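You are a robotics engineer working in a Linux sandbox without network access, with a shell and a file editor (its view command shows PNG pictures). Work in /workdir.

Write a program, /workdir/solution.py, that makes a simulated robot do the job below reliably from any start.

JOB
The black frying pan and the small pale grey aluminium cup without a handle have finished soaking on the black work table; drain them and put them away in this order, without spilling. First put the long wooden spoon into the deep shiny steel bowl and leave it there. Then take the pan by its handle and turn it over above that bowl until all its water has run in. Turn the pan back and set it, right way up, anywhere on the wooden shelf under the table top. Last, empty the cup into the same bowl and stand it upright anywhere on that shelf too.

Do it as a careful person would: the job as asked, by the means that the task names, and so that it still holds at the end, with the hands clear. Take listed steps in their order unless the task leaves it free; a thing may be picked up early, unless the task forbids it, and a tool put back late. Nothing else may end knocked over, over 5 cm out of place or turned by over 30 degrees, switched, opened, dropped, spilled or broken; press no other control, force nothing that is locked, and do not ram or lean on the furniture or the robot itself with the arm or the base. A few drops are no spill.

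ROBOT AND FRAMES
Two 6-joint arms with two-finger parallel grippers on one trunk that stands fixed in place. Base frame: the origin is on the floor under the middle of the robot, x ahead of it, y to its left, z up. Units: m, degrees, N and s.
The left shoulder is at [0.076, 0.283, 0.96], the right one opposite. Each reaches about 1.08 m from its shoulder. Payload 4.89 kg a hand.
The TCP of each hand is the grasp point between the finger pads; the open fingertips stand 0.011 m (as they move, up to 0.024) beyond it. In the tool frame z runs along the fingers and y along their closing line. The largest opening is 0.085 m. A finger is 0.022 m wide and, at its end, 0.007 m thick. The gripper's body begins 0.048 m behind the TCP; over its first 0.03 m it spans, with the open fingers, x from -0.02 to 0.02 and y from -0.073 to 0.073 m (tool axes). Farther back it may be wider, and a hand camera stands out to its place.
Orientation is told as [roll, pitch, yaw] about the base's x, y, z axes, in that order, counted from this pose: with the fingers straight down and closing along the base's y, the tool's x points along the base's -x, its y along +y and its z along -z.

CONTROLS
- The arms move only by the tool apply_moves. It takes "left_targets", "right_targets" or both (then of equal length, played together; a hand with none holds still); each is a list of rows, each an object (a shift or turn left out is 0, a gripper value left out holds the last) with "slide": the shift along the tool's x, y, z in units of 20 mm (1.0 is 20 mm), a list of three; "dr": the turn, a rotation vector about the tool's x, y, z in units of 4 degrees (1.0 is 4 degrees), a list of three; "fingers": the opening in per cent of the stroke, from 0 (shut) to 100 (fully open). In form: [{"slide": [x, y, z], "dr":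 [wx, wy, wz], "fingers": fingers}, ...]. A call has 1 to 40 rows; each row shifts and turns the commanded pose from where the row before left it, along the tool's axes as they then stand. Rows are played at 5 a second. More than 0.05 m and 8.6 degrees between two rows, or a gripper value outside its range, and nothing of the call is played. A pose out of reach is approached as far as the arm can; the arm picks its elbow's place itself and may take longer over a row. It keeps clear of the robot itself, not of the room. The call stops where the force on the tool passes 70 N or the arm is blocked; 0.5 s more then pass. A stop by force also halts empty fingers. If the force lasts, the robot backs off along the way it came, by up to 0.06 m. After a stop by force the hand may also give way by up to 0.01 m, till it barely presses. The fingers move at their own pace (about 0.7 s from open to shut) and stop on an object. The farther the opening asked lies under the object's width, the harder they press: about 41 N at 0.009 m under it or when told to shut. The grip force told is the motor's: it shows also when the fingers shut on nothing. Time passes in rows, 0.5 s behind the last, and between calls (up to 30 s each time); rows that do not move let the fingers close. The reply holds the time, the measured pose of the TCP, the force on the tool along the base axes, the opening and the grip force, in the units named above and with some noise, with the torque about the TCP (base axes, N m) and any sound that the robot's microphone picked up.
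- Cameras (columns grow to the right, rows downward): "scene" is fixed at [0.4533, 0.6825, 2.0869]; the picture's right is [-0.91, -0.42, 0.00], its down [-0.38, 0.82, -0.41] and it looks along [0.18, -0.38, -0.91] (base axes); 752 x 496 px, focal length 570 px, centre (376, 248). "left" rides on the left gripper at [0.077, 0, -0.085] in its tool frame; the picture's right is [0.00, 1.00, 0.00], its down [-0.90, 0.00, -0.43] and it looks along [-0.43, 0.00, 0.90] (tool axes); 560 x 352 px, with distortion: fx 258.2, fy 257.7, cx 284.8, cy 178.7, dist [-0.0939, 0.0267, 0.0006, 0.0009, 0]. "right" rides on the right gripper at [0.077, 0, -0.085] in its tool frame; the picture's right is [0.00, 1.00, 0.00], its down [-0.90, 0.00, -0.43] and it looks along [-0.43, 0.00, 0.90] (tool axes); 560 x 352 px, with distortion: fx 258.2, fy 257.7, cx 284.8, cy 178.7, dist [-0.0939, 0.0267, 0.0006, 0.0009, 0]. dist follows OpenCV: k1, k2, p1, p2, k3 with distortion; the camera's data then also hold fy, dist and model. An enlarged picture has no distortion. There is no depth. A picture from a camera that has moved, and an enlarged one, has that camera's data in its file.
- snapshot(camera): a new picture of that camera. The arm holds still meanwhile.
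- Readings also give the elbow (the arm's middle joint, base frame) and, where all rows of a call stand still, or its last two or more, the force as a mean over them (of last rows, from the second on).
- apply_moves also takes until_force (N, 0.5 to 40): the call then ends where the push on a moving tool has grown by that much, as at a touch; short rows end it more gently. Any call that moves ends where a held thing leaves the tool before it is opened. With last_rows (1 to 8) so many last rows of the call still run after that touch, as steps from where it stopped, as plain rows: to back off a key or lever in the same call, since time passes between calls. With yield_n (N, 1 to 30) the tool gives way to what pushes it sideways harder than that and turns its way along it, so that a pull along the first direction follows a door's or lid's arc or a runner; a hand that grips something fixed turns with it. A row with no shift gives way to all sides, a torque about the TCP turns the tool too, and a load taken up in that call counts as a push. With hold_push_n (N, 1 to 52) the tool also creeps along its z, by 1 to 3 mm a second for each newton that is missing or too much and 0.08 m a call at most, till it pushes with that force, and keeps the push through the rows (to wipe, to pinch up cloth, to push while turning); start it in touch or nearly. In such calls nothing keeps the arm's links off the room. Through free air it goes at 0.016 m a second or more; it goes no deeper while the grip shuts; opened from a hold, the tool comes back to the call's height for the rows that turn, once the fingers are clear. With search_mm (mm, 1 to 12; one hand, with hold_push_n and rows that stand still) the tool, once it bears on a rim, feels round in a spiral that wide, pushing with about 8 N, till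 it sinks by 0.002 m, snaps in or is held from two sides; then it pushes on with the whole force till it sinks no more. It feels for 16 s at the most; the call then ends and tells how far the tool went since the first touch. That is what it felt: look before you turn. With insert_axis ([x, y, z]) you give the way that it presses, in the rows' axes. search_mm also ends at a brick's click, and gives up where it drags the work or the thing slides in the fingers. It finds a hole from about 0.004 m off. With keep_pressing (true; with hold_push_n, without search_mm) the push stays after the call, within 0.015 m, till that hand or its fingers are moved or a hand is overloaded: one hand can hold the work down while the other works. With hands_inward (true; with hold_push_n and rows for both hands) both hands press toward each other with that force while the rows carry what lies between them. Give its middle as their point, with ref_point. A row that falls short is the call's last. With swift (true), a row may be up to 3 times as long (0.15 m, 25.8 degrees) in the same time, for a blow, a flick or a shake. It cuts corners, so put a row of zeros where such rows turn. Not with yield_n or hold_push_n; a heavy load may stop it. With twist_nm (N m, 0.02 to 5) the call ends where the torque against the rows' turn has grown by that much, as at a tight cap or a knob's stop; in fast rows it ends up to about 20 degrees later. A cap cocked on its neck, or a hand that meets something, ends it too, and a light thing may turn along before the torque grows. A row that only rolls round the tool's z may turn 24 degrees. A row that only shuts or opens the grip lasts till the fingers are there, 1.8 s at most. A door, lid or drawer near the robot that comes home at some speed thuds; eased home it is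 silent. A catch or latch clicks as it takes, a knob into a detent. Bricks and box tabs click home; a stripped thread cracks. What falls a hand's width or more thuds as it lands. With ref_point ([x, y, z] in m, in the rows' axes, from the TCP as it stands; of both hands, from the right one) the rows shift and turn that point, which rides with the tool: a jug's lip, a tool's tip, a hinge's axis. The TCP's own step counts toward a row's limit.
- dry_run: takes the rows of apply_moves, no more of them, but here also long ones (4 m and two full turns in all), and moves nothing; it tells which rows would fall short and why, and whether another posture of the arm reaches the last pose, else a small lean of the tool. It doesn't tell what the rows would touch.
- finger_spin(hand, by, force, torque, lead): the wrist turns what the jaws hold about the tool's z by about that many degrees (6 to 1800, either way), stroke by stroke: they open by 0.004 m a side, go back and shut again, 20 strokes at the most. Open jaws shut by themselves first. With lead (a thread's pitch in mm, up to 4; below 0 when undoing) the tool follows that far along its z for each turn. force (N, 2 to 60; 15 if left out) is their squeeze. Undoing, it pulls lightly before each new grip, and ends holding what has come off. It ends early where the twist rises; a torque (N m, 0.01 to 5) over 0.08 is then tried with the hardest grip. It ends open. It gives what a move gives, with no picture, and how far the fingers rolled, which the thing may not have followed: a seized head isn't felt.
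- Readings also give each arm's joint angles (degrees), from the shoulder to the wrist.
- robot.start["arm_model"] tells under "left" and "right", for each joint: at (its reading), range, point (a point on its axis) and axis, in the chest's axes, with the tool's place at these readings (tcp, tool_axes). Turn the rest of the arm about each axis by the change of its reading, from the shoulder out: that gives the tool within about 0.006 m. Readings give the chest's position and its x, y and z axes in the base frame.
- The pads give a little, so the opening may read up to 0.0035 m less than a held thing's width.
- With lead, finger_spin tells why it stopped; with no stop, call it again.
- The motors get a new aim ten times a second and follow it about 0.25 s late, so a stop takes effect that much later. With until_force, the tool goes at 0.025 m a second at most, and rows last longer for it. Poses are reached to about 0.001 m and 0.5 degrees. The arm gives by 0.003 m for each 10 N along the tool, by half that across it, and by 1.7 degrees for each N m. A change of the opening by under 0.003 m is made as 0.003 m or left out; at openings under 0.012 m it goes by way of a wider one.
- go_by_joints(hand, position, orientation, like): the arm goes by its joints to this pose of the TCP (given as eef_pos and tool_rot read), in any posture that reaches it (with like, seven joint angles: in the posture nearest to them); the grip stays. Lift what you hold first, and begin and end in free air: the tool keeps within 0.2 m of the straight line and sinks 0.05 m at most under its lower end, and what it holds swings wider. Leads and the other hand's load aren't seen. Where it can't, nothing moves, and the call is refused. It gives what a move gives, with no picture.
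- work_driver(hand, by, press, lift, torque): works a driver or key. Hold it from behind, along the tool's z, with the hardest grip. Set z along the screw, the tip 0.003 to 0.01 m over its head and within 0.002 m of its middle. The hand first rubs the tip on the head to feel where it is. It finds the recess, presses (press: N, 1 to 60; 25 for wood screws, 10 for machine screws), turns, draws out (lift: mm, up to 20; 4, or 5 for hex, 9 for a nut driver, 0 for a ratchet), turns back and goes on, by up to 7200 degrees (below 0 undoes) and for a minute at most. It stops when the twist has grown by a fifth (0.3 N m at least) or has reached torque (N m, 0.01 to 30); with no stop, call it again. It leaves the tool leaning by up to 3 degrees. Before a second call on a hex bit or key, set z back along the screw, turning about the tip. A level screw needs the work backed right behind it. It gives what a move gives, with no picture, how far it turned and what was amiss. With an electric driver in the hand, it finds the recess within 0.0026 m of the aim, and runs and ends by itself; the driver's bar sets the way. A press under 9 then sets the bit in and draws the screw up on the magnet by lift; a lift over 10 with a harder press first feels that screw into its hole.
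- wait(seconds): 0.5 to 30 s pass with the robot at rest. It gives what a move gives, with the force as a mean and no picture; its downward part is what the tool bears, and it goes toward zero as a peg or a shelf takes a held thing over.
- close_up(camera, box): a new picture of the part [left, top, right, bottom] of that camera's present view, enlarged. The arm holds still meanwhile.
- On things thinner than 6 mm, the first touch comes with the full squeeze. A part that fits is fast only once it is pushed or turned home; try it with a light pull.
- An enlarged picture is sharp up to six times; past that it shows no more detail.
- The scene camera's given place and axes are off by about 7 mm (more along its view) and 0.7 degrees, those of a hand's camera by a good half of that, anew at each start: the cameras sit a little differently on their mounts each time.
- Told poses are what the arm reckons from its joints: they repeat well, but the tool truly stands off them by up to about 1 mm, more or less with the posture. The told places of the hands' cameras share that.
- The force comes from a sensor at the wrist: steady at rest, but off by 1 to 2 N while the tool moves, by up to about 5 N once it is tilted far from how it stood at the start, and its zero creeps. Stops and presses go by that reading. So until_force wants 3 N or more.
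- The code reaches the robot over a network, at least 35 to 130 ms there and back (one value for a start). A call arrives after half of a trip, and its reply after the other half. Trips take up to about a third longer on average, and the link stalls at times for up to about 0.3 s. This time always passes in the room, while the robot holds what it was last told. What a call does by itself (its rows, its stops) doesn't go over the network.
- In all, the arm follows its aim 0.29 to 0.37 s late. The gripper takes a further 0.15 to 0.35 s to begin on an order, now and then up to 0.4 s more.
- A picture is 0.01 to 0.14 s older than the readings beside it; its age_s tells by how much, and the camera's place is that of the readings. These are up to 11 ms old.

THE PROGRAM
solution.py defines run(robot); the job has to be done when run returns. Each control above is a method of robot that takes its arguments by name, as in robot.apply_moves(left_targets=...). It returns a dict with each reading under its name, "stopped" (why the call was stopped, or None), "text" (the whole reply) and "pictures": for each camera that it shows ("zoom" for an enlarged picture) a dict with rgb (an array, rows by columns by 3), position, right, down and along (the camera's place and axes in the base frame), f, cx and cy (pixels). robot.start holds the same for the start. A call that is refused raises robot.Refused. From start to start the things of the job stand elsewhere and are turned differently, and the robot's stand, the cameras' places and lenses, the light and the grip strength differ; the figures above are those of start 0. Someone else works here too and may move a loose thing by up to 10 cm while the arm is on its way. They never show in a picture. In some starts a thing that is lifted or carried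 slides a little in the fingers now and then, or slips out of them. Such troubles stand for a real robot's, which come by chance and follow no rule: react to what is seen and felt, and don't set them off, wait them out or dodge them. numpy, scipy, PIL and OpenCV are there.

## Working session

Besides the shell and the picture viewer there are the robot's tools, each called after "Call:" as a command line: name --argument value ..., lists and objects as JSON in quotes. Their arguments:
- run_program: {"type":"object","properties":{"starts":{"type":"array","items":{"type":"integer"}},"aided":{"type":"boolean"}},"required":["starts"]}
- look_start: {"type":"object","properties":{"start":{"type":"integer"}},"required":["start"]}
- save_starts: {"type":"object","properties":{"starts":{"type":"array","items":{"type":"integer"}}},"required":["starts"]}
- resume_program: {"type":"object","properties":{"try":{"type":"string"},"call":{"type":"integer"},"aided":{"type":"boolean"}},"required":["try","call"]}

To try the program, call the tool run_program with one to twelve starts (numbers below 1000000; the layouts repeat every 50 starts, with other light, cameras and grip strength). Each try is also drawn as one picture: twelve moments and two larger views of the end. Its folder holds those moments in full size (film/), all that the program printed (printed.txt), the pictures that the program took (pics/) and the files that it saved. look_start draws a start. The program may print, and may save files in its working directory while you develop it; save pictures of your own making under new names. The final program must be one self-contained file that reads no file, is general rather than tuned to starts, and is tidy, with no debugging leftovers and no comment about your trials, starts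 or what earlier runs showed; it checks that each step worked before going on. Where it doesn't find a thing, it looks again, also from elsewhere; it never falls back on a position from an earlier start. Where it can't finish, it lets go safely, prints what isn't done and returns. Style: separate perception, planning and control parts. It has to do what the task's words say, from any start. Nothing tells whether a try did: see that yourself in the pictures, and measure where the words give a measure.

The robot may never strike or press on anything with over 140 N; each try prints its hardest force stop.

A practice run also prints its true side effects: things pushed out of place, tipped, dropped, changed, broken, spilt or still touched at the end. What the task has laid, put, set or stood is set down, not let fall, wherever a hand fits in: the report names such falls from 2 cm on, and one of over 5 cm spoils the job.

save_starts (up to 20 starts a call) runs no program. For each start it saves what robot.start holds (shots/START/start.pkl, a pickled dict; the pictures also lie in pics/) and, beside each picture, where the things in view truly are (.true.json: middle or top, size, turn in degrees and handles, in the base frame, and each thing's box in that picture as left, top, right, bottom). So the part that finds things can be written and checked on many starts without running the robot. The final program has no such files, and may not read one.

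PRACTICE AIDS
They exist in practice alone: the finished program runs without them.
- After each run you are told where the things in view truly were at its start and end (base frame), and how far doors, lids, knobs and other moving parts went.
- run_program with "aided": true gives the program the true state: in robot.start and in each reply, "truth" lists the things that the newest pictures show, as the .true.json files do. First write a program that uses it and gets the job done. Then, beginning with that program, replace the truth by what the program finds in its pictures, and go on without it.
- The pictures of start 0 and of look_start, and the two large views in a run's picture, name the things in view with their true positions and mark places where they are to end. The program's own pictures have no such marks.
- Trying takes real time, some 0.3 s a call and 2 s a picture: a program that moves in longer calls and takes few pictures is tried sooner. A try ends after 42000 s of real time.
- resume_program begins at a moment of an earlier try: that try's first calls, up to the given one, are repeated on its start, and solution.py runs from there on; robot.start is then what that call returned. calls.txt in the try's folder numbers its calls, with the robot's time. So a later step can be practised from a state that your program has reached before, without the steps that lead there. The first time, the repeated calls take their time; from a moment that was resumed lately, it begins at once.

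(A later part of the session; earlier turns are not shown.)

Call:
run_program --starts '[36,32,26,16,39]' --aided true

```text
start 36: the program ran to its end; ended at 331 s after 153 calls; force stops 0; side effects: none; picture: runs/026_start36/film.png
truly, at the start (base frame, m): wooden spoon middle [0.731, 0.5, 0.984], turned -90.0 degrees; deep steel bowl middle [0.643, 0.215, 0.978], turned -96.0 degrees; frying pan middle [0.818, 0.5, 0.971], turned 0.0 degrees; aluminium cup middle [0.809, 0.157, 0.968], turned -164.0 degrees
truly, at the end (base frame, m): wooden spoon middle [0.697, 0.264, 1.032], turned -139.0 degrees; deep steel bowl middle [0.642, 0.214, 0.978], turned -96.0 degrees; frying pan middle [0.766, 0.227, 0.468], turned -142.0 degrees; work table shelf top [1.0, 0.59, 0.425], turned -90.0 degrees; aluminium cup middle [0.786, 0.471, 0.465], turned -172.0 degrees; walnut middle [0.945, 0.777, 0.445], turned 147.0 degrees; walnut middle [0.976, 0.782, 0.445], turned 81.0 degrees; walnut middle [0.999, 0.763, 0.445], turned 63.0 degrees; red basket middle [0.97, 0.83, 0.46], turned -90.0 degrees; walnut middle [1.013, 0.805, 0.445], turned 45.0 degrees
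truly, parts that move: cherry stoner plunger slides from 0 (shut) to 22 (open) mm: -0 at the start, -0 to -0 on the way, -0 at the end; nutcracker lever turns from 0 (shut) to 80 (open) degrees: 0 at the start, 0 to 0 on the way, 0 at the end; press lever turns from 0 (shut) to 62 (open) degrees: 0 at the start, 0 to 0 on the way, 0 at the end
the commanded pose now lies on the row's line, as far along as the tool got
  #118 apply t=260.0 real=57/3.0 | l F[-0.2, -0.6, -0.2] T[0.1, -0.04, -0.02] o30.4 
   t=260 #118 set_down done
   t=260 #119 find_vessel cup ['hand'] d0.21 fit0.54 [0.669 0.009 1.008] [0, 0, 0] h0.0 p0.0 r0.0 cpu0.1
   t=260 #119 fetch_cup done
   t=271 #123 find_vessel cup ['hand'] d0.23 fit0.54 [0.671 0.009 1.008] [2, 0, 0] h0.0 p0.0 r0.0 cpu0.1
   t=274 #125 find_vessel cup ['hand'] d0.15 fit0.46 [0.673 0.008 1.008] [4, -1, 0] h0.0 p0.0 r0.0 cpu0.1
   t=281 #127 take l F[-1.0, -0.4, 0.9] o74.4 g35 | in hand [[-4, -1, 0]] tilt0 foot0.928
   t=283 #129 carry l F[-1.2, -1.1, -0.4] o74.4 g36 | in hand [[-4, -1, 0]] tilt0 foot0.958
   t=283 #130 lift_cup done
   t=283 #131 grip_now 0.44 [ 0. -3.  1.] cpu0.1
   t=283 #131 cup_pour -90 -15.0 -15.0 125
  #132 apply t=291.6 real=151/8.4 | l F[-0.8, -0.8, -0.7] T[0.01, 0.08, 0.16] o74.4 
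   t=292 #132 carry l F[-0.8, -0.8, -0.7] o74.4 g36 | in hand [[0, -1, -2]] tilt1 foot1.046
   t=292 #134 grip_now 0.46 [-1.  0. -1.] cpu0.1
   t=292 #135 find_vessel bowl ['hand'] d0.62 fit0.23 NONE  cpu0.1
   t=292 #136 find_vessel bowl ['scene'] d1.57 fit0.39 [0.641 0.213 1.029] [-1, -1, 0] h0.0 p0.0 r0.0 cpu0.1
   t=294 #137 carry l F[-0.6, -0.6, -0.8] o74.4 g36 | in hand [[1, -1, -1]] tilt0 foot1.048
  #139 apply t=302.6 real=193/8.8 | l F[-1.1, -1.0, 0.0] T[-0.03, 0.15, 0.24] o74.4 
  #142 apply t=312.9 real=138/6.0 | l F[-1.5, -1.3, -0.2] T[0.02, 0.04, 0.25] o73.3 
   t=313 #142 carry l F[-1.5, -1.3, -0.2] o73.3 g32 | in hand [[0, -1, 1]] tilt1 foot1.049
   t=313 #143 pour l F[-1.5, -1.3, -0.2] o73.3 g32 | in hand [[0, -1, 1]] tilt1 foot1.049
   t=313 #144 drain_cup done
   t=322 #145 carry l F[-1.3, -0.6, 0.0] o73.3 g31 | in hand [[4, -2, 1]] tilt1 foot0.465
   t=322 #147 grip_now 0.30 [ 2.  7. -0.] cpu0.1
   t=324 #148 carry l F[-1.3, -0.9, -0.3] o73.3 g31 | in hand [[-2, -1, 1]] tilt1 foot0.445
  #150 apply t=326.6 real=46/2.2 | l F[-1.2, -0.6, 0.1] T[0.0, 0.1, 0.16] o71.3 stopped in row 8 (left hand): the force on the tool changed by as much as was asked; the commanded pose now lies on the row's line, as far along as the tool got
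  #152 apply t=331.2 real=55/3.0 | l F[-0.5, -1.0, 0.5] T[0.0, 0.05, 0.18] o85.1 
   t=331 #152 set_down done
   t=331 #153 find_vessel cup ['hand'] d0.19 fit0.44 [0.789 0.469 0.505] [3, -2, 0] h0.0 p0.0 r0.0 cpu0.1
Done: the spoon is in the bowl, and the pan and the cup stand drained on the shelf.
real 3862 sim 331

start 32: the program ran to its end; ended at 205 s after 98 calls; force stops 0; side effects: none; picture: runs/026_start32/film.png
truly, at the start (base frame, m): wooden spoon middle [0.731, 0.7, 0.984], turned -90.0 degrees; deep steel bowl middle [0.79, 0.426, 0.978], turned 76.0 degrees; frying pan middle [0.818, 0.7, 0.971], turned 0.0 degrees; work table shelf top [1.0, 0.79, 0.425], turned -90.0 degrees; aluminium cup middle [0.666, 0.182, 0.968], turned 175.0 degrees
truly, at the end (base frame, m): wooden spoon middle [0.824, 0.485, 1.034], turned -119.0 degrees; deep steel bowl middle [0.788, 0.423, 0.978], turned 77.0 degrees; frying pan middle [0.62, 0.638, 0.971], turned -113.0 degrees; work table shelf top [1.0, 0.79, 0.425], turned -90.0 degrees; aluminium cup middle [0.666, 0.182, 0.968], turned 175.0 degrees; tea glass middle [0.88, 0.26, 0.969], turned -90.0 degrees; sour cherry middle [0.894, 0.778, 0.942], turned -90.0 degrees
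truly, parts that move: cherry stoner plunger slides from 0 (shut) to 22 (open) mm: -0 at the start, -0 to -0 on the way, -0 at the end; press lever turns from 0 (shut) to 62 (open) degrees: 0 at the start, 0 to 0 on the way, 0 at the end
], [3, -1, 0]] tilt0 foot0.928
   t=85 #47 carry l F[-2.1, -0.5, -0.8] o23.9 g40 | in hand [[3, -3, 0], [4, 2, 1]] tilt0 foot0.928
   t=93 #52 find_vessel pan ['hand'] d0.37 fit0.40 [0.654 0.72  0.976] [0, 1, 0] h-0.6 p0.0 r0.0 cpu0.1
   t=93 #53 find_vessel bowl ['hand'] d0.62 fit0.41 [0.793 0.422 1.029] [5, -1, 0] h0.0 p0.0 r0.0 cpu0.1
   t=93 #54 find_vessel cup ['hand'] d0.44 fit0.39 [0.67  0.18  1.008] [4, -2, 0] h0.0 p0.0 r0.0 cpu0.1
   t=93 #54 turn_pan done
   t=110 #59 find_vessel pan ['scene'] d1.09 fit0.25 [0.667 0.708 0.976] [13, -11, 0] h-3.1 p0.0 r0.0 cpu0.1
Trouble: the pan is not where it was
   t=123 #63 find_vessel bowl ['hand'] d0.62 fit0.41 [0.792 0.423 1.029] [4, 0, 0] h0.0 p0.0 r0.0 cpu0.1
   t=126 #65 find_vessel pan ['hand'] d0.37 fit0.37 [0.656 0.721 0.976] [1, 2, 0] h-0.3 p0.0 r0.0 cpu0.1
   t=126 #66 find_vessel bowl ['hand'] d0.62 fit0.40 [0.792 0.423 1.029] [4, 0, 0] h0.0 p0.0 r0.0 cpu0.1
   t=126 #67 find_vessel cup ['hand'] d0.44 fit0.37 [0.668 0.182 1.008] [2, 0, 0] h0.0 p0.0 r0.0 cpu0.1
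   t=126 #67 turn_pan done
   t=142 #72 find_vessel pan ['scene'] d1.09 fit0.25 [0.667 0.708 0.976] [12, -11, 0] h-3.0 p0.0 r0.0 cpu0.1
Trouble: the pan is not where it was
   t=155 #76 find_vessel bowl ['hand'] d0.62 fit0.41 [0.792 0.422 1.029] [4, -1, 0] h0.0 p0.0 r0.0 cpu0.1
   t=158 #78 find_vessel pan ['hand'] d0.37 fit0.37 [0.655 0.722 0.976] [0, 3, 0] h-0.3 p0.0 r0.0 cpu0.1
   t=158 #79 find_vessel bowl ['hand'] d0.62 fit0.41 [0.792 0.422 1.029] [4, -1, 0] h0.0 p0.0 r0.0 cpu0.1
   t=158 #80 find_vessel cup ['hand'] d0.44 fit0.36 [0.668 0.182 1.008] [2, 0, 0] h0.0 p0.0 r0.0 cpu0.0
   t=158 #80 turn_pan done
   t=174 #85 find_vessel pan ['scene'] d1.09 fit0.25 [0.667 0.708 0.976] [13, -11, 0] h-3.1 p0.0 r0.0 cpu0.1
Trouble: the pan is not where it was
   t=187 #89 find_vessel bowl ['hand'] d0.62 fit0.41 [0.793 0.423 1.029] [5, 0, 0] h0.0 p0.0 r0.0 cpu0.1
   t=190 #91 find_vessel pan ['hand'] d0.37 fit0.37 [0.655 0.721 0.976] [0, 2, 0] h-0.1 p0.0 r0.0 cpu0.1
   t=190 #92 find_vessel bowl ['hand'] d0.62 fit0.41 [0.792 0.423 1.029] [4, 0, 0] h0.0 p0.0 r0.0 cpu0.1
   t=190 #93 find_vessel cup ['hand'] d0.44 fit0.35 [0.668 0.182 1.008] [2, 0, 0] h0.0 p0.0 r0.0 cpu0.1
   t=190 #93 turn_pan done
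   t=205 #98 find_vessel pan ['scene'] d1.09 fit0.25 [0.667 0.708 0.976] [12, -11, 0] h-3.1 p0.0 r0.0 cpu0.1
Trouble: the pan is not where it was
Not done: drain the pan and set it on the shelf; empty the cup and stand it on the shelf
real 636 sim 205

start 26: the program ran to its end; ended at 272 s after 132 calls; force stops 0; side effects: wooden spoon was let fall 2 cm into its place; picture: runs/026_start26/film.png
truly, at the start (base frame, m): wooden spoon middle [0.731, 0.5, 0.984], turned -90.0 degrees; deep steel bowl middle [0.718, 0.216, 0.978], turned 177.0 degrees; frying pan middle [0.818, 0.5, 0.971], turned 0.0 degrees; aluminium cup middle [0.684, 0.064, 0.968], turned 102.0 degrees
truly, at the end (base frame, m): wooden spoon middle [0.773, 0.266, 1.031], turned -138.0 degrees; deep steel bowl middle [0.718, 0.216, 0.978], turned 177.0 degrees; frying pan middle [0.767, 0.232, 0.468], turned -148.0 degrees; work table shelf top [1.0, 0.59, 0.425], turned -90.0 degrees; aluminium cup middle [0.79, 0.47, 0.465], turned 88.0 degrees; walnut middle [0.945, 0.777, 0.445], turned 147.0 degrees; walnut middle [0.976, 0.782, 0.445], turned 81.0 degrees; walnut middle [0.999, 0.763, 0.445], turned 63.0 degrees; red basket middle [0.97, 0.83, 0.46], turned -90.0 degrees; walnut middle [1.013, 0.805, 0.445], turned 45.0 degrees
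truly, parts that move: cherry stoner plunger slides from 0 (shut) to 22 (open) mm: -0 at the start, -0 to -0 on the way, -0 at the end; press lever turns from 0 (shut) to 62 (open) degrees: 0 at the start, 0 to 0 on the way, 0 at the end; nutcracker lever turns from 0 (shut) to 80 (open) degrees: 0 at the start, 0 to 0 on the way, 0 at the end
 cpu0.1
   t=200 #96 drain_and_shelve_pan done
  #97 apply t=206.0 real=98/6.2 | l F[1.6, -0.6, 1.2] T[0.09, 0.13, -0.14] o45.5 
   t=206 #98 find_vessel bowl ['hand'] d0.61 fit0.30 [0.714 0.214 1.029] [-4, -2, 0] h0.0 p0.0 r0.0 cpu0.1
   t=206 #99 find_vessel cup ['scene'] d1.73 fit0.42 [0.683 0.064 1.008] [-1, 0, 0] h0.0 p0.0 r0.0 cpu0.1
   t=213 #101 find_vessel cup ['hand'] d0.22 fit0.52 [0.686 0.066 1.008] [2, 2, 0] h0.0 p0.0 r0.0 cpu0.1
   t=216 #103 find_vessel cup ['hand'] d0.14 fit0.46 [0.685 0.065 1.008] [1, 1, 0] h0.0 p0.0 r0.0 cpu0.1
   t=222 #105 take l F[0.6, -1.5, 1.1] o75.2 g35 | in hand [[-1, -2, 0]] tilt0 foot0.928
   t=224 #107 carry l F[1.6, -1.6, -1.1] o74.9 g35 | in hand [[-1, -1, 0]] tilt0 foot0.958
   t=224 #108 lift_cup done
   t=224 #109 grip_now 0.47 [ 1. -0.  1.] cpu0.1
   t=224 #109 cup_pour -90 0.0 0.0 125
  #110 apply t=231.2 real=105/6.8 | l F[1.1, -0.9, -0.5] T[0.02, 0.18, 0.05] o74.9 
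   t=231 #110 carry l F[1.1, -0.9, -0.5] o74.9 g34 | in hand [[0, -1, -1]] tilt1 foot1.047
   t=231 #112 grip_now 0.44 [0. 1. 0.] cpu0.1
   t=231 #113 find_vessel bowl ['hand'] d0.61 fit0.21 NONE  cpu0.1
   t=231 #114 find_vessel bowl ['scene'] d1.65 fit0.34 [0.717 0.216 1.029] [-1, 0, 0] h0.0 p0.0 r0.0 cpu0.1
   t=233 #115 carry l F[1.4, -0.8, -0.7] o74.9 g35 | in hand [[-1, -1, -1]] tilt1 foot1.047
  #117 apply t=241.8 real=191/8.8 | l F[1.5, -1.1, 0.0] T[-0.02, 0.12, 0.04] o74.9 
  #120 apply t=251.7 real=123/5.9 | l F[1.4, -1.9, 0.0] T[0.04, 0.19, 0.19] o74.9 
   t=252 #120 carry l F[1.4, -1.9, 0.0] o74.9 g34 | in hand [[0, -1, -1]] tilt1 foot1.047
   t=252 #121 pour l F[1.4, -1.9, 0.0] o74.9 g34 | in hand [[0, -1, -1]] tilt1 foot1.047
   t=252 #122 drain_cup done
   t=263 #124 carry l F[0.6, -0.8, -0.3] o74.9 g34 | in hand [[0, 0, 0]] tilt1 foot0.464
   t=263 #126 grip_now 0.44 [ 1.  1. -0.] cpu0.1
   t=265 #127 carry l F[1.7, -0.8, 0.1] o74.9 g35 | in hand [[0, -1, -1]] tilt1 foot0.443
  #129 apply t=267.4 real=40/2.0 | l F[1.2, -0.5, 1.1] T[0.01, 0.17, -0.05] o74.9 stopped in row 7 (left hand): the force on the tool changed by as much as was asked; the commanded pose now lies on the row's line, as far along as the tool got
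  #131 apply t=271.9 real=59/3.0 | l F[1.7, -1.3, 0.4] T[0.03, 0.12, 0.01] o85.1 
   t=272 #131 set_down done
   t=272 #132 find_vessel cup ['hand'] d0.18 fit0.44 [0.794 0.469 0.505] [4, -1, 0] h0.0 p0.0 r0.0 cpu0.1
Done: the spoon is in the bowl, and the pan and the cup stand drained on the shelf.
real 2678 sim 272

start 16: the program ran to its end; ended at 283 s after 133 calls; force stops 0; side effects: none; picture: runs/026_start16/film.png
truly, at the start (base frame, m): wooden spoon middle [0.731, 0.5, 0.984], turned -90.0 degrees; deep steel bowl middle [0.805, 0.246, 0.978], turned -87.0 degrees; frying pan middle [0.818, 0.5, 0.971], turned 0.0 degrees; aluminium cup middle [0.671, 0.026, 0.968], turned 154.0 degrees
truly, at the end (base frame, m): wooden spoon middle [0.849, 0.304, 1.033], turned -127.0 degrees; deep steel bowl middle [0.805, 0.245, 0.978], turned -87.0 degrees; frying pan middle [0.762, 0.24, 0.468], turned -141.0 degrees; work table shelf top [1.0, 0.59, 0.425], turned -90.0 degrees; aluminium cup middle [0.788, 0.505, 0.465], turned 141.0 degrees; walnut middle [0.904, 0.786, 0.445], turned 97.0 degrees; walnut middle [0.945, 0.777, 0.445], turned 147.0 degrees; walnut middle [0.93, 0.804, 0.445], turned 177.0 degrees; walnut middle [0.976, 0.782, 0.445], turned 81.0 degrees; walnut middle [0.999, 0.763, 0.445], turned 63.0 degrees; walnut middle [0.967, 0.809, 0.459], turned 164.0 degrees; red basket middle [0.97, 0.83, 0.46], turned -90.0 degrees; walnut middle [1.013, 0.805, 0.445], turned 45.0 degrees; walnut middle [1.034, 0.785, 0.445], turned -135.0 degrees
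truly, parts that move: cherry stoner plunger slides from 0 (shut) to 22 (open) mm: -0 at the start, -0 to -0 on the way, -0 at the end; press lever turns from 0 (shut) to 62 (open) degrees: 0 at the start, 0 to 0 on the way, 0 at the end; nutcracker lever turns from 0 (shut) to 80 (open) degrees: 0 at the start, 0 to 0 on the way, 0 at the end
F[-0.7, 4.3, -2.5] T[-0.1, -0.25, -0.41] o46.1 
   t=206 #97 find_vessel pan ['hand'] d0.55 fit0.29 [0.836 0.298 0.473] [5, 3, 0] h-0.2 p0.0 r0.0 cpu0.1
   t=206 #97 drain_and_shelve_pan done
   t=212 #99 find_vessel bowl ['hand'] d0.62 fit0.28 [0.804 0.244 1.029] [-1, -1, 0] h0.0 p0.0 r0.0 cpu0.1
   t=212 #100 find_vessel cup ['scene'] d1.26 fit0.55 [0.682 0.025 1.008] [11, -1, 0] h0.0 p0.0 r0.0 cpu0.1
   t=220 #102 find_vessel cup ['hand'] d0.23 fit0.52 [0.674 0.028 1.008] [3, 2, 0] h0.0 p0.0 r0.0 cpu0.1
   t=223 #104 find_vessel cup ['hand'] d0.15 fit0.44 [0.678 0.028 1.008] [7, 2, 0] h0.0 p0.0 r0.0 cpu0.1
   t=229 #106 take l F[-0.7, 3.7, -1.3] o72.0 g27 | in hand [[-7, -1, 0]] tilt0 foot0.928
  #108 apply t=232.1 real=50/2.7 | l F[-0.3, 3.1, -3.4] T[-0.02, -0.25, -0.39] o72.0 
   t=232 #108 carry l F[-0.3, 3.1, -3.4] o72.0 g26 | in hand [[-7, -2, 0]] tilt0 foot0.958
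   t=232 #109 lift_cup done
   t=232 #110 grip_now 0.49 [ 1. -5.  1.] cpu0.1
   t=232 #110 cup_pour -90 0.0 0.0 125
   t=241 #111 carry l F[-0.5, 3.0, -2.3] o72.0 g26 | in hand [[-1, -2, -1]] tilt0 foot1.047
   t=241 #113 grip_now 0.46 [0. 0. 1.] cpu0.1
   t=241 #114 find_vessel bowl ['hand'] d0.62 fit0.20 NONE  cpu0.1
   t=241 #115 find_vessel bowl ['scene'] d1.18 fit0.29 [0.811 0.246 1.029] [6, 1, 0] h0.0 p0.0 r0.0 cpu0.1
   t=243 #116 carry l F[-0.1, 3.1, -2.3] o72.0 g26 | in hand [[-1, -2, -1]] tilt1 foot1.047
  #118 apply t=252.2 real=212/8.9 | l F[-0.3, 3.5, -3.3] T[0.11, -0.29, -0.42] o72.0 
   t=262 #121 carry l F[-0.8, 2.8, -2.6] o72.0 g26 | in hand [[-1, -3, -1]] tilt1 foot1.047
   t=262 #122 pour l F[-0.8, 2.8, -2.6] o72.0 g26 | in hand [[-1, -3, -1]] tilt1 foot1.047
   t=262 #123 drain_cup done
   t=274 #125 carry l F[-1.5, 4.4, -2.2] o72.0 g26 | in hand [[-2, -2, 0]] tilt1 foot0.464
   t=274 #127 grip_now 0.35 [-1.  5.  0.] cpu0.1
   t=276 #128 carry l F[-1.0, 4.3, -2.1] o72.0 g26 | in hand [[-5, -2, 3]] tilt2 foot0.446
  #130 apply t=278.4 real=52/2.3 | l F[-1.2, 4.1, -1.8] T[-0.11, -0.18, -0.47] o72.0 stopped in row 8 (left hand): the force on the tool changed by as much as was asked; the commanded pose now lies on the row's line, as far along as the tool got
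  #132 apply t=282.6 real=71/2.9 | l F[-0.3, 3.9, -1.7] T[-0.11, -0.22, -0.47] o85.1 
   t=283 #132 set_down done
   t=283 #133 find_vessel cup ['hand'] d0.18 fit0.43 [0.791 0.508 0.505] [3, 3, 0] h0.0 p0.0 r0.0 cpu0.1
Done: the spoon is in the bowl, and the pan and the cup stand drained on the shelf.
real 3233 sim 283

start 39: the program ran to its end; ended at 281 s after 134 calls; force stops 0; side effects: none; picture: runs/026_start39/film.png
truly, at the start (base frame, m): wooden spoon middle [0.731, 0.5, 0.984], turned -90.0 degrees; deep steel bowl middle [0.812, 0.208, 0.978], turned 96.0 degrees; frying pan middle [0.818, 0.5, 0.971], turned 0.0 degrees; aluminium cup middle [0.687, -0.19, 0.968], turned 74.0 degrees
truly, at the end (base frame, m): wooden spoon middle [0.853, 0.268, 1.032], turned -126.0 degrees; deep steel bowl middle [0.812, 0.207, 0.978], turned 96.0 degrees; frying pan middle [0.771, 0.224, 0.468], turned -150.0 degrees; work table shelf top [1.0, 0.59, 0.425], turned -90.0 degrees; aluminium cup middle [0.787, 0.471, 0.465], turned 68.0 degrees; walnut middle [0.945, 0.777, 0.445], turned 147.0 degrees; walnut middle [0.976, 0.782, 0.445], turned 81.0 degrees; walnut middle [0.999, 0.763, 0.445], turned 63.0 degrees; red basket middle [0.97, 0.83, 0.46], turned -90.0 degrees; walnut middle [1.013, 0.805, 0.445], turned 45.0 degrees
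truly, parts that move: cherry stoner plunger slides from 0 (shut) to 22 (open) mm: -0 at the start, -0 to -0 on the way, -0 at the end; press lever turns from 0 (shut) to 62 (open) degrees: 0 at the start, 0 to 0 on the way, 0 at the end; nutcracker lever turns from 0 (shut) to 80 (open) degrees: 0 at the start, 0 to 0 on the way, 0 at the end
0.54 fit0.35 [0.846 0.263 0.473] [-1, -5, 0] h-0.5 p0.0 r0.0 cpu0.1
   t=202 #97 drain_and_shelve_pan done
   t=208 #99 find_vessel bowl ['hand'] d0.61 fit0.33 [0.815 0.199 1.029] [3, -8, 0] h0.0 p0.0 r0.0 cpu0.1
   t=208 #100 find_vessel cup ['scene'] d1.33 fit0.53 [ 0.688 -0.192  1.008] [1, -2, 0] h0.0 p0.0 r0.0 cpu0.1
   t=216 #102 find_vessel cup ['hand'] d0.23 fit0.56 [ 0.687 -0.19   1.008] [0, 0, 0] h0.0 p0.0 r0.0 cpu0.1
   t=218 #104 find_vessel cup ['hand'] d0.15 fit0.48 [ 0.687 -0.19   1.008] [0, 0, 0] h0.0 p0.0 r0.0 cpu0.1
   t=224 #106 take l F[-3.6, -1.1, -0.8] o76.5 g36 | in hand [[0, 0, 0]] tilt0 foot0.928
   t=227 #108 carry l F[-2.7, -1.5, -2.2] o76.5 g36 | in hand [[0, 0, 1]] tilt0 foot0.958
   t=227 #109 lift_cup done
   t=227 #110 grip_now 0.46 [ 1. -1.  0.] cpu0.1
   t=227 #110 cup_pour -90 -15.0 -15.0 125
  #111 apply t=233.7 real=108/6.8 | l F[-2.8, -1.7, -1.4] T[0.07, -0.01, 0.31] o76.5 
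   t=240 #112 carry l F[-2.4, -1.3, -1.5] o76.5 g37 | in hand [[1, 0, 0]] tilt0 foot1.049
   t=240 #114 grip_now 0.41 [0. 2. 2.] cpu0.1
   t=240 #115 find_vessel bowl ['hand'] d0.61 fit0.20 NONE  cpu0.1
   t=240 #116 find_vessel bowl ['scene'] d1.19 fit0.25 [0.81  0.205 1.029] [-2, -2, 0] h0.0 p0.0 r0.0 cpu0.1
   t=242 #117 carry l F[-2.5, -1.2, -1.9] o76.5 g37 | in hand [[-1, 0, 1]] tilt1 foot1.048
  #119 apply t=250.9 real=199/8.8 | l F[-3.3, -2.2, -1.4] T[-0.07, 0.13, 0.48] o76.5 
  #122 apply t=260.6 real=122/5.8 | l F[-2.5, -1.5, -0.9] T[0.07, 0.0, 0.29] o76.5 
   t=261 #122 carry l F[-2.5, -1.5, -0.9] o76.5 g36 | in hand [[0, 0, 0]] tilt2 foot1.048
   t=261 #123 pour l F[-2.5, -1.5, -0.9] o76.5 g36 | in hand [[0, 0, 0]] tilt2 foot1.048
   t=261 #124 drain_cup done
   t=272 #126 carry l F[-2.4, -0.9, -0.8] o76.5 g36 | in hand [[0, 2, 1]] tilt2 foot0.464
   t=272 #128 grip_now 0.36 [ 0.  5. -0.] cpu0.1
   t=274 #129 carry l F[-2.2, -1.5, -0.8] o76.5 g36 | in hand [[-4, 2, 2]] tilt1 foot0.446
  #131 apply t=276.3 real=47/2.2 | l F[-1.7, -1.1, -1.0] T[0.05, 0.03, 0.22] o76.0 stopped in row 8 (left hand): the force on the tool changed by as much as was asked; the commanded pose now lies on the row's line, as far along as the tool got
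  #133 apply t=280.4 real=64/2.8 | l F[-1.6, -1.5, -0.5] T[0.05, -0.04, 0.25] o85.3 
   t=280 #133 set_down done
   t=280 #134 find_vessel cup ['hand'] d0.19 fit0.43 [0.789 0.47  0.505] [2, -1, 0] h0.0 p0.0 r0.0 cpu0.1
Done: the spoon is in the bowl, and the pan and the cup stand drained on the shelf.
real 2899 sim 280
```

```bash
cd /workdir; ls; wc -l src/*.py dev/*.py; tail -n 30 /tmp/m1.txt; echo ----; tail -n 30 /tmp/s1.txt; ps aux | grep mock | head
```

```text
__pycache__
build.sh
cam.py
dev
devlib.py
mk.sh
mont.py
pics
runs
shots
solution.py
src
start0
tab.py
v
   172 src/a_head.py
   330 src/b_perception.py
   202 src/c_model.py
   338 src/d_plan.py
   164 src/e_control.py
   406 src/f_job.py
    37 dev/base.py
    23 dev/data.py
    15 dev/e1.py
    35 dev/e2.py
    27 dev/e3.py
    15 dev/e4.py
    11 dev/e5.py
    19 dev/e6.py
     7 dev/e7.py
    25 dev/e8.py
    14 dev/e9.py
     8 dev/ed.py
    58 dev/kin.py
    51 dev/lib0.py
     7 dev/load.py
   171 dev/mock.py
    40 dev/offl.py
    51 dev/plan0.py
    65 dev/trace.py
    42 dev/two.py
    45 dev/x1.py
    18 dev/x2.py
    37 dev/x3.py
    69 dev/x4.py
    24 dev/x5.py
    61 dev/x6.py
    30 dev/x7.py
     6 dev/x8.py
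  2623 total
369 ok off0.0 b[0.685 0.232] c[ 0.759 -0.012] t303 cpu11  #53 MOVED pan [ 0.047 -0.008  0.   ] dist 0.23 | #56 Trouble: the pan is not where it was
370 FAIL off0.0 b[0.723 0.116] c[ 0.685 -0.183] t324 cpu9  #52 MOVED bowl [0.023 0.081 0.   ] dist 0.31 | #61 noroom turn the pan over 0.002 load/spoon 0.002@8/13 | #61 Trouble: there is no room to turn the pan over | #141 Not done: drain the pan and set it on the shelf; empty the cup and sta
371 ok off0.0 b[0.665 0.19 ] c[ 0.727 -0.062] t241 cpu9  #7 MOVED spoon [-0.046 -0.011  0.   ] dist 0.33
372 ok off0.0 b[0.749 0.22 ] c[ 0.749 -0.188] t247 cpu9  #66 MOVED cup [-0.031  0.068  0.   ] dist 0.28
373 ok off0.0 b[0.749 0.221] c[0.761 0.004] t247 cpu9  #29 MOVED cup [ 0.025 -0.05   0.   ] dist 0.26
374 ok off0.0 b[0.677 0.19 ] c[ 0.649 -0.028] t239 cpu10  #7 MOVED pan [ 0.014 -0.076  0.   ] dist 0.26
375 ok off0.0 b[0.684 0.196] c[ 0.634 -0.183] t240 cpu9 load/bowl(-0.015, 44) #42 MOVED bowl [-0.041  0.049  0.   ] dist 0.33
376 ok off0.0 b[0.805 0.246] c[0.671 0.026] t240 cpu9  #53 MOVED bowl [-0.04   0.017  0.   ] dist 0.29
377 ok off0.0 b[0.722 0.181] c[ 0.739 -0.163] t245 cpu9  #12 MOVED spoon [ 0.006 -0.044  0.   ] dist 0.22
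378 ok off0.0 b[0.681 0.165] c[ 0.71  -0.132] t246 cpu10  #12 MOVED pan [0.014 0.055 0.   ] dist 0.18
379 ok off0.0 b[0.709 0.23 ] c[0.64  0.055] t282 cpu10  #53 MOVED pan [ 0.024 -0.033  0.   ] dist 0.26 | #56 Trouble: the pan is not where it was
380 ok off0.0 b[0.712 0.115] c[ 0.725 -0.119] t243 cpu9  #64 MOVED cup [-0.012 -0.085  0.   ] dist 0.16
382 ok off0.0 b[0.708 0.21 ] c[ 0.637 -0.063] t245 cpu10  #21 MOVED bowl [-0.07   0.037  0.   ] dist 0.26
383 ok off0.0 b[0.664 0.209] c[ 0.734 -0.171] t248 cpu8  #16 MOVED bowl [ 0.04  -0.021  0.   ] dist 0.31
384 ok off0.0 b[0.689 0.201] c[ 0.751 -0.034] t242 cpu10  #16 MOVED bowl [-0.053  0.069  0.   ] dist 0.34
385 ok off0.0 b[0.647 0.222] c[ 0.609 -0.139] t242 cpu9  #7 MOVED spoon [-0.019 -0.056  0.   ] dist 0.27
386 ok off0.0 b[0.718 0.216] c[0.684 0.064] t239 cpu8  #21 MOVED bowl [-0.063 -0.001  0.   ] dist 0.22
387 ok off0.0 b[0.727 0.243] c[ 0.754 -0.02 ] t249 cpu8  #63 MOVED bowl [ 0.031 -0.084  0.   ] dist 0.22
388 ok off0.0 b[0.76  0.224] c[ 0.738 -0.162] t248 cpu8  #66 MOVED cup [0.047 0.048 0.   ] dist 0.32
389 ok off0.0 b[0.656 0.235] c[0.742 0.073] t309 cpu9  #21 MOVED bowl [-0.012 -0.051  0.   ] dist 0.26
391 ok off0.0 b[0.681 0.131] c[ 0.73  -0.105] t243 cpu9  #21 MOVED bowl [-0.002  0.054  0.   ] dist 0.34
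392 FAIL off0.2 b[0.79  0.226] c[ 0.666 -0.018] t14 cpu6  #7 MOVED spoon [0.001 0.056 0.   ] dist 0.23 | #14 noroom move the left arm -0.020 left/joints -0.020@29/30 | #14 Trouble: there is no room to move the left arm | #21 Not done: put the spoon into the bowl; drain the pan and set it on the
393 ok off0.1 b[0.77 0.2 ] c[0.624 0.227] t240 cpu7  #12 MOVED pan [ 0.008 -0.042  0.   ] dist 0.21
394 ok off0.0 b[0.788 0.23 ] c[ 0.733 -0.125] t250 cpu8  #72 MOVED bowl [-0.072  0.069  0.   ] dist 0.16
395 ok off0.0 b[0.676 0.153] c[ 0.77 -0.01] t307 cpu9  #25 MOVED cup [0.009 0.056 0.   ] dist 0.28
396 ok off0.0 b[0.643 0.215] c[0.809 0.157] t307 cpu9  #12 MOVED pan [0.048 0.017 0.   ] dist 0.19
397 ok off0.0 b[0.808 0.212] c[0.632 0.033] t243 cpu7  #7 MOVED spoon [-0.032 -0.045  0.   ] dist 0.31
398 ok off0.0 b[0.708 0.215] c[ 0.645 -0.067] t239 cpu7  #12 MOVED spoon [0.052 0.001 0.   ] dist 0.24
399 ok off0.0 b[0.812 0.208] c[ 0.687 -0.19 ] t250 cpu7  #7 MOVED spoon [ 0.022 -0.044  0.   ] dist 0.29
182 of 200
----
451 ok off0.0 b[0.665 0.19 ] c[ 0.727 -0.062] t296 cpu11  #59 SLIP pan | #59 fell pan 0.018 | #60 Trouble: the held thing left the tool
452 ok off0.0 b[0.749 0.22 ] c[ 0.749 -0.188] t265 cpu9  #94 SLIP cup | #94 fell cup 0.012 | #95 Trouble: the held thing left the tool
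453 ok off0.0 b[0.749 0.221] c[0.761 0.004] t299 cpu10  #60 SLIP pan | #60 fell pan 0.029 | #61 Trouble: the held thing left the tool
454 ok off0.0 b[0.677 0.19 ] c[ 0.649 -0.028] t254 cpu9  #90 SLIP cup | #90 fell cup 0.03 | #91 Trouble: the held thing left the tool
455 ok off0.0 b[0.684 0.196] c[ 0.634 -0.183] t305 cpu11  #64 SLIP pan | #64 fell pan 0.058 | #65 Trouble: the held thing left the tool
456 ok off0.0 b[0.805 0.246] c[0.671 0.026] t256 cpu9  #90 SLIP cup | #90 fell cup 0.028 | #91 Trouble: the held thing left the tool
457 ok off0.0 b[0.722 0.181] c[ 0.739 -0.163] t256 cpu9  #20 SLIP spoon | #21 Trouble: the held thing left the tool
458 ok off0.0 b[0.681 0.165] c[ 0.71  -0.132] t258 cpu9  #20 SLIP spoon | #21 Trouble: the held thing left the tool
459 ok off0.0 b[0.709 0.23 ] c[0.64  0.055] t255 cpu8  #91 SLIP cup | #91 fell cup 0.028 | #92 Trouble: the held thing left the tool
460 FAIL off0.0 b[0.712 0.115] c[ 0.725 -0.119] t69 cpu2  #21 SLIP spoon | #22 Trouble: the held thing left the tool | #33 Trouble: the left hand has no proper hold | #57 Not done: put the spoon into the bowl; drain the pan and set it on the
461 ok off0.0 b[0.672 0.233] c[ 0.629 -0.188] t298 cpu10  #62 SLIP pan | #62 fell pan 0.029 | #63 Trouble: the held thing left the tool
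462 ok off0.0 b[0.708 0.21 ] c[ 0.637 -0.063] t253 cpu8  #91 SLIP cup | #91 fell cup 0.028 | #92 Trouble: the held thing left the tool
463 ok off0.0 b[0.664 0.209] c[ 0.734 -0.171] t299 cpu10  #60 SLIP pan | #60 fell pan 0.024 | #61 Trouble: the held thing left the tool
464 FAIL off0.0 b[0.689 0.201] c[ 0.751 -0.034] t72 cpu3  #21 SLIP spoon | #22 Trouble: the held thing left the tool | #33 Trouble: the left hand has no proper hold | #57 Not done: put the spoon into the bowl; drain the pan and set it on the
465 ok off0.0 b[0.647 0.222] c[ 0.609 -0.139] t259 cpu9  #21 SLIP spoon | #22 Trouble: the held thing left the tool
466 ok off0.0 b[0.718 0.216] c[0.684 0.064] t254 cpu8  #91 SLIP cup | #91 fell cup 0.024 | #92 Trouble: the held thing left the tool
467 ok off0.0 b[0.727 0.243] c[ 0.754 -0.02 ] t260 cpu9  #21 SLIP spoon | #22 Trouble: the held thing left the tool
468 ok off0.0 b[0.76  0.224] c[ 0.738 -0.162] t262 cpu9  #20 SLIP spoon | #21 Trouble: the held thing left the tool
469 ok off0.0 b[0.656 0.235] c[0.742 0.073] t253 cpu10  #20 SLIP spoon | #21 Trouble: the held thing left the tool
470 ok off0.0 b[0.719 0.218] c[ 0.63  -0.137] t300 cpu11  #62 SLIP pan | #62 fell pan 0.015 | #63 Trouble: the held thing left the tool
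471 ok off0.0 b[0.681 0.131] c[ 0.73  -0.105] t257 cpu11  #20 SLIP spoon | #21 Trouble: the held thing left the tool
472 FAIL off0.2 b[0.79  0.226] c[ 0.666 -0.018] t32 cpu3  #21 SLIP spoon | #22 Trouble: the held thing left the tool | #27 noroom lean the spoon in the bowl -0.017 left/joints -0.017@1/4 | #27 Trouble: there is no room to lean the spoon in the bowl | #31 Not done: put the spoon into the bowl; drain the pan and set it on the
473 ok off0.1 b[0.77 0.2 ] c[0.624 0.227] t255 cpu9  #20 SLIP spoon | #21 Trouble: the held thing left the tool
474 FAIL off0.0 b[0.788 0.23 ] c[ 0.733 -0.125] t74 cpu4 left/bowl(-0.004, 53) #21 SLIP spoon | #22 Trouble: the held thing left the tool | #33 Trouble: the left hand has no proper hold | #57 Not done: put the spoon into the bowl; drain the pan and set it on the
475 ok off0.0 b[0.676 0.153] c[ 0.77 -0.01] t258 cpu10  #93 SLIP cup | #93 fell cup 0.04 | #94 Trouble: the held thing left the tool
476 ok off0.0 b[0.643 0.215] c[0.809 0.157] t359 cpu11  #59 SLIP pan | #59 fell pan 0.029 | #60 Trouble: the held thing left the tool
477 ok off0.0 b[0.808 0.212] c[0.632 0.033] t259 cpu9  #93 SLIP cup | #93 fell cup 0.038 | #94 Trouble: the held thing left the tool
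478 ok off0.0 b[0.708 0.215] c[ 0.645 -0.067] t254 cpu9  #20 SLIP spoon | #21 Trouble: the held thing left the tool
479 ok off0.0 b[0.812 0.208] c[ 0.687 -0.19 ] t308 cpu9  #60 SLIP pan | #60 fell pan 0.033 | #61 Trouble: the held thing left the tool
74 of 80
agent     6672  0.0  0.0   4320  2636 ?        S    22:40   0:00 grep mock
```

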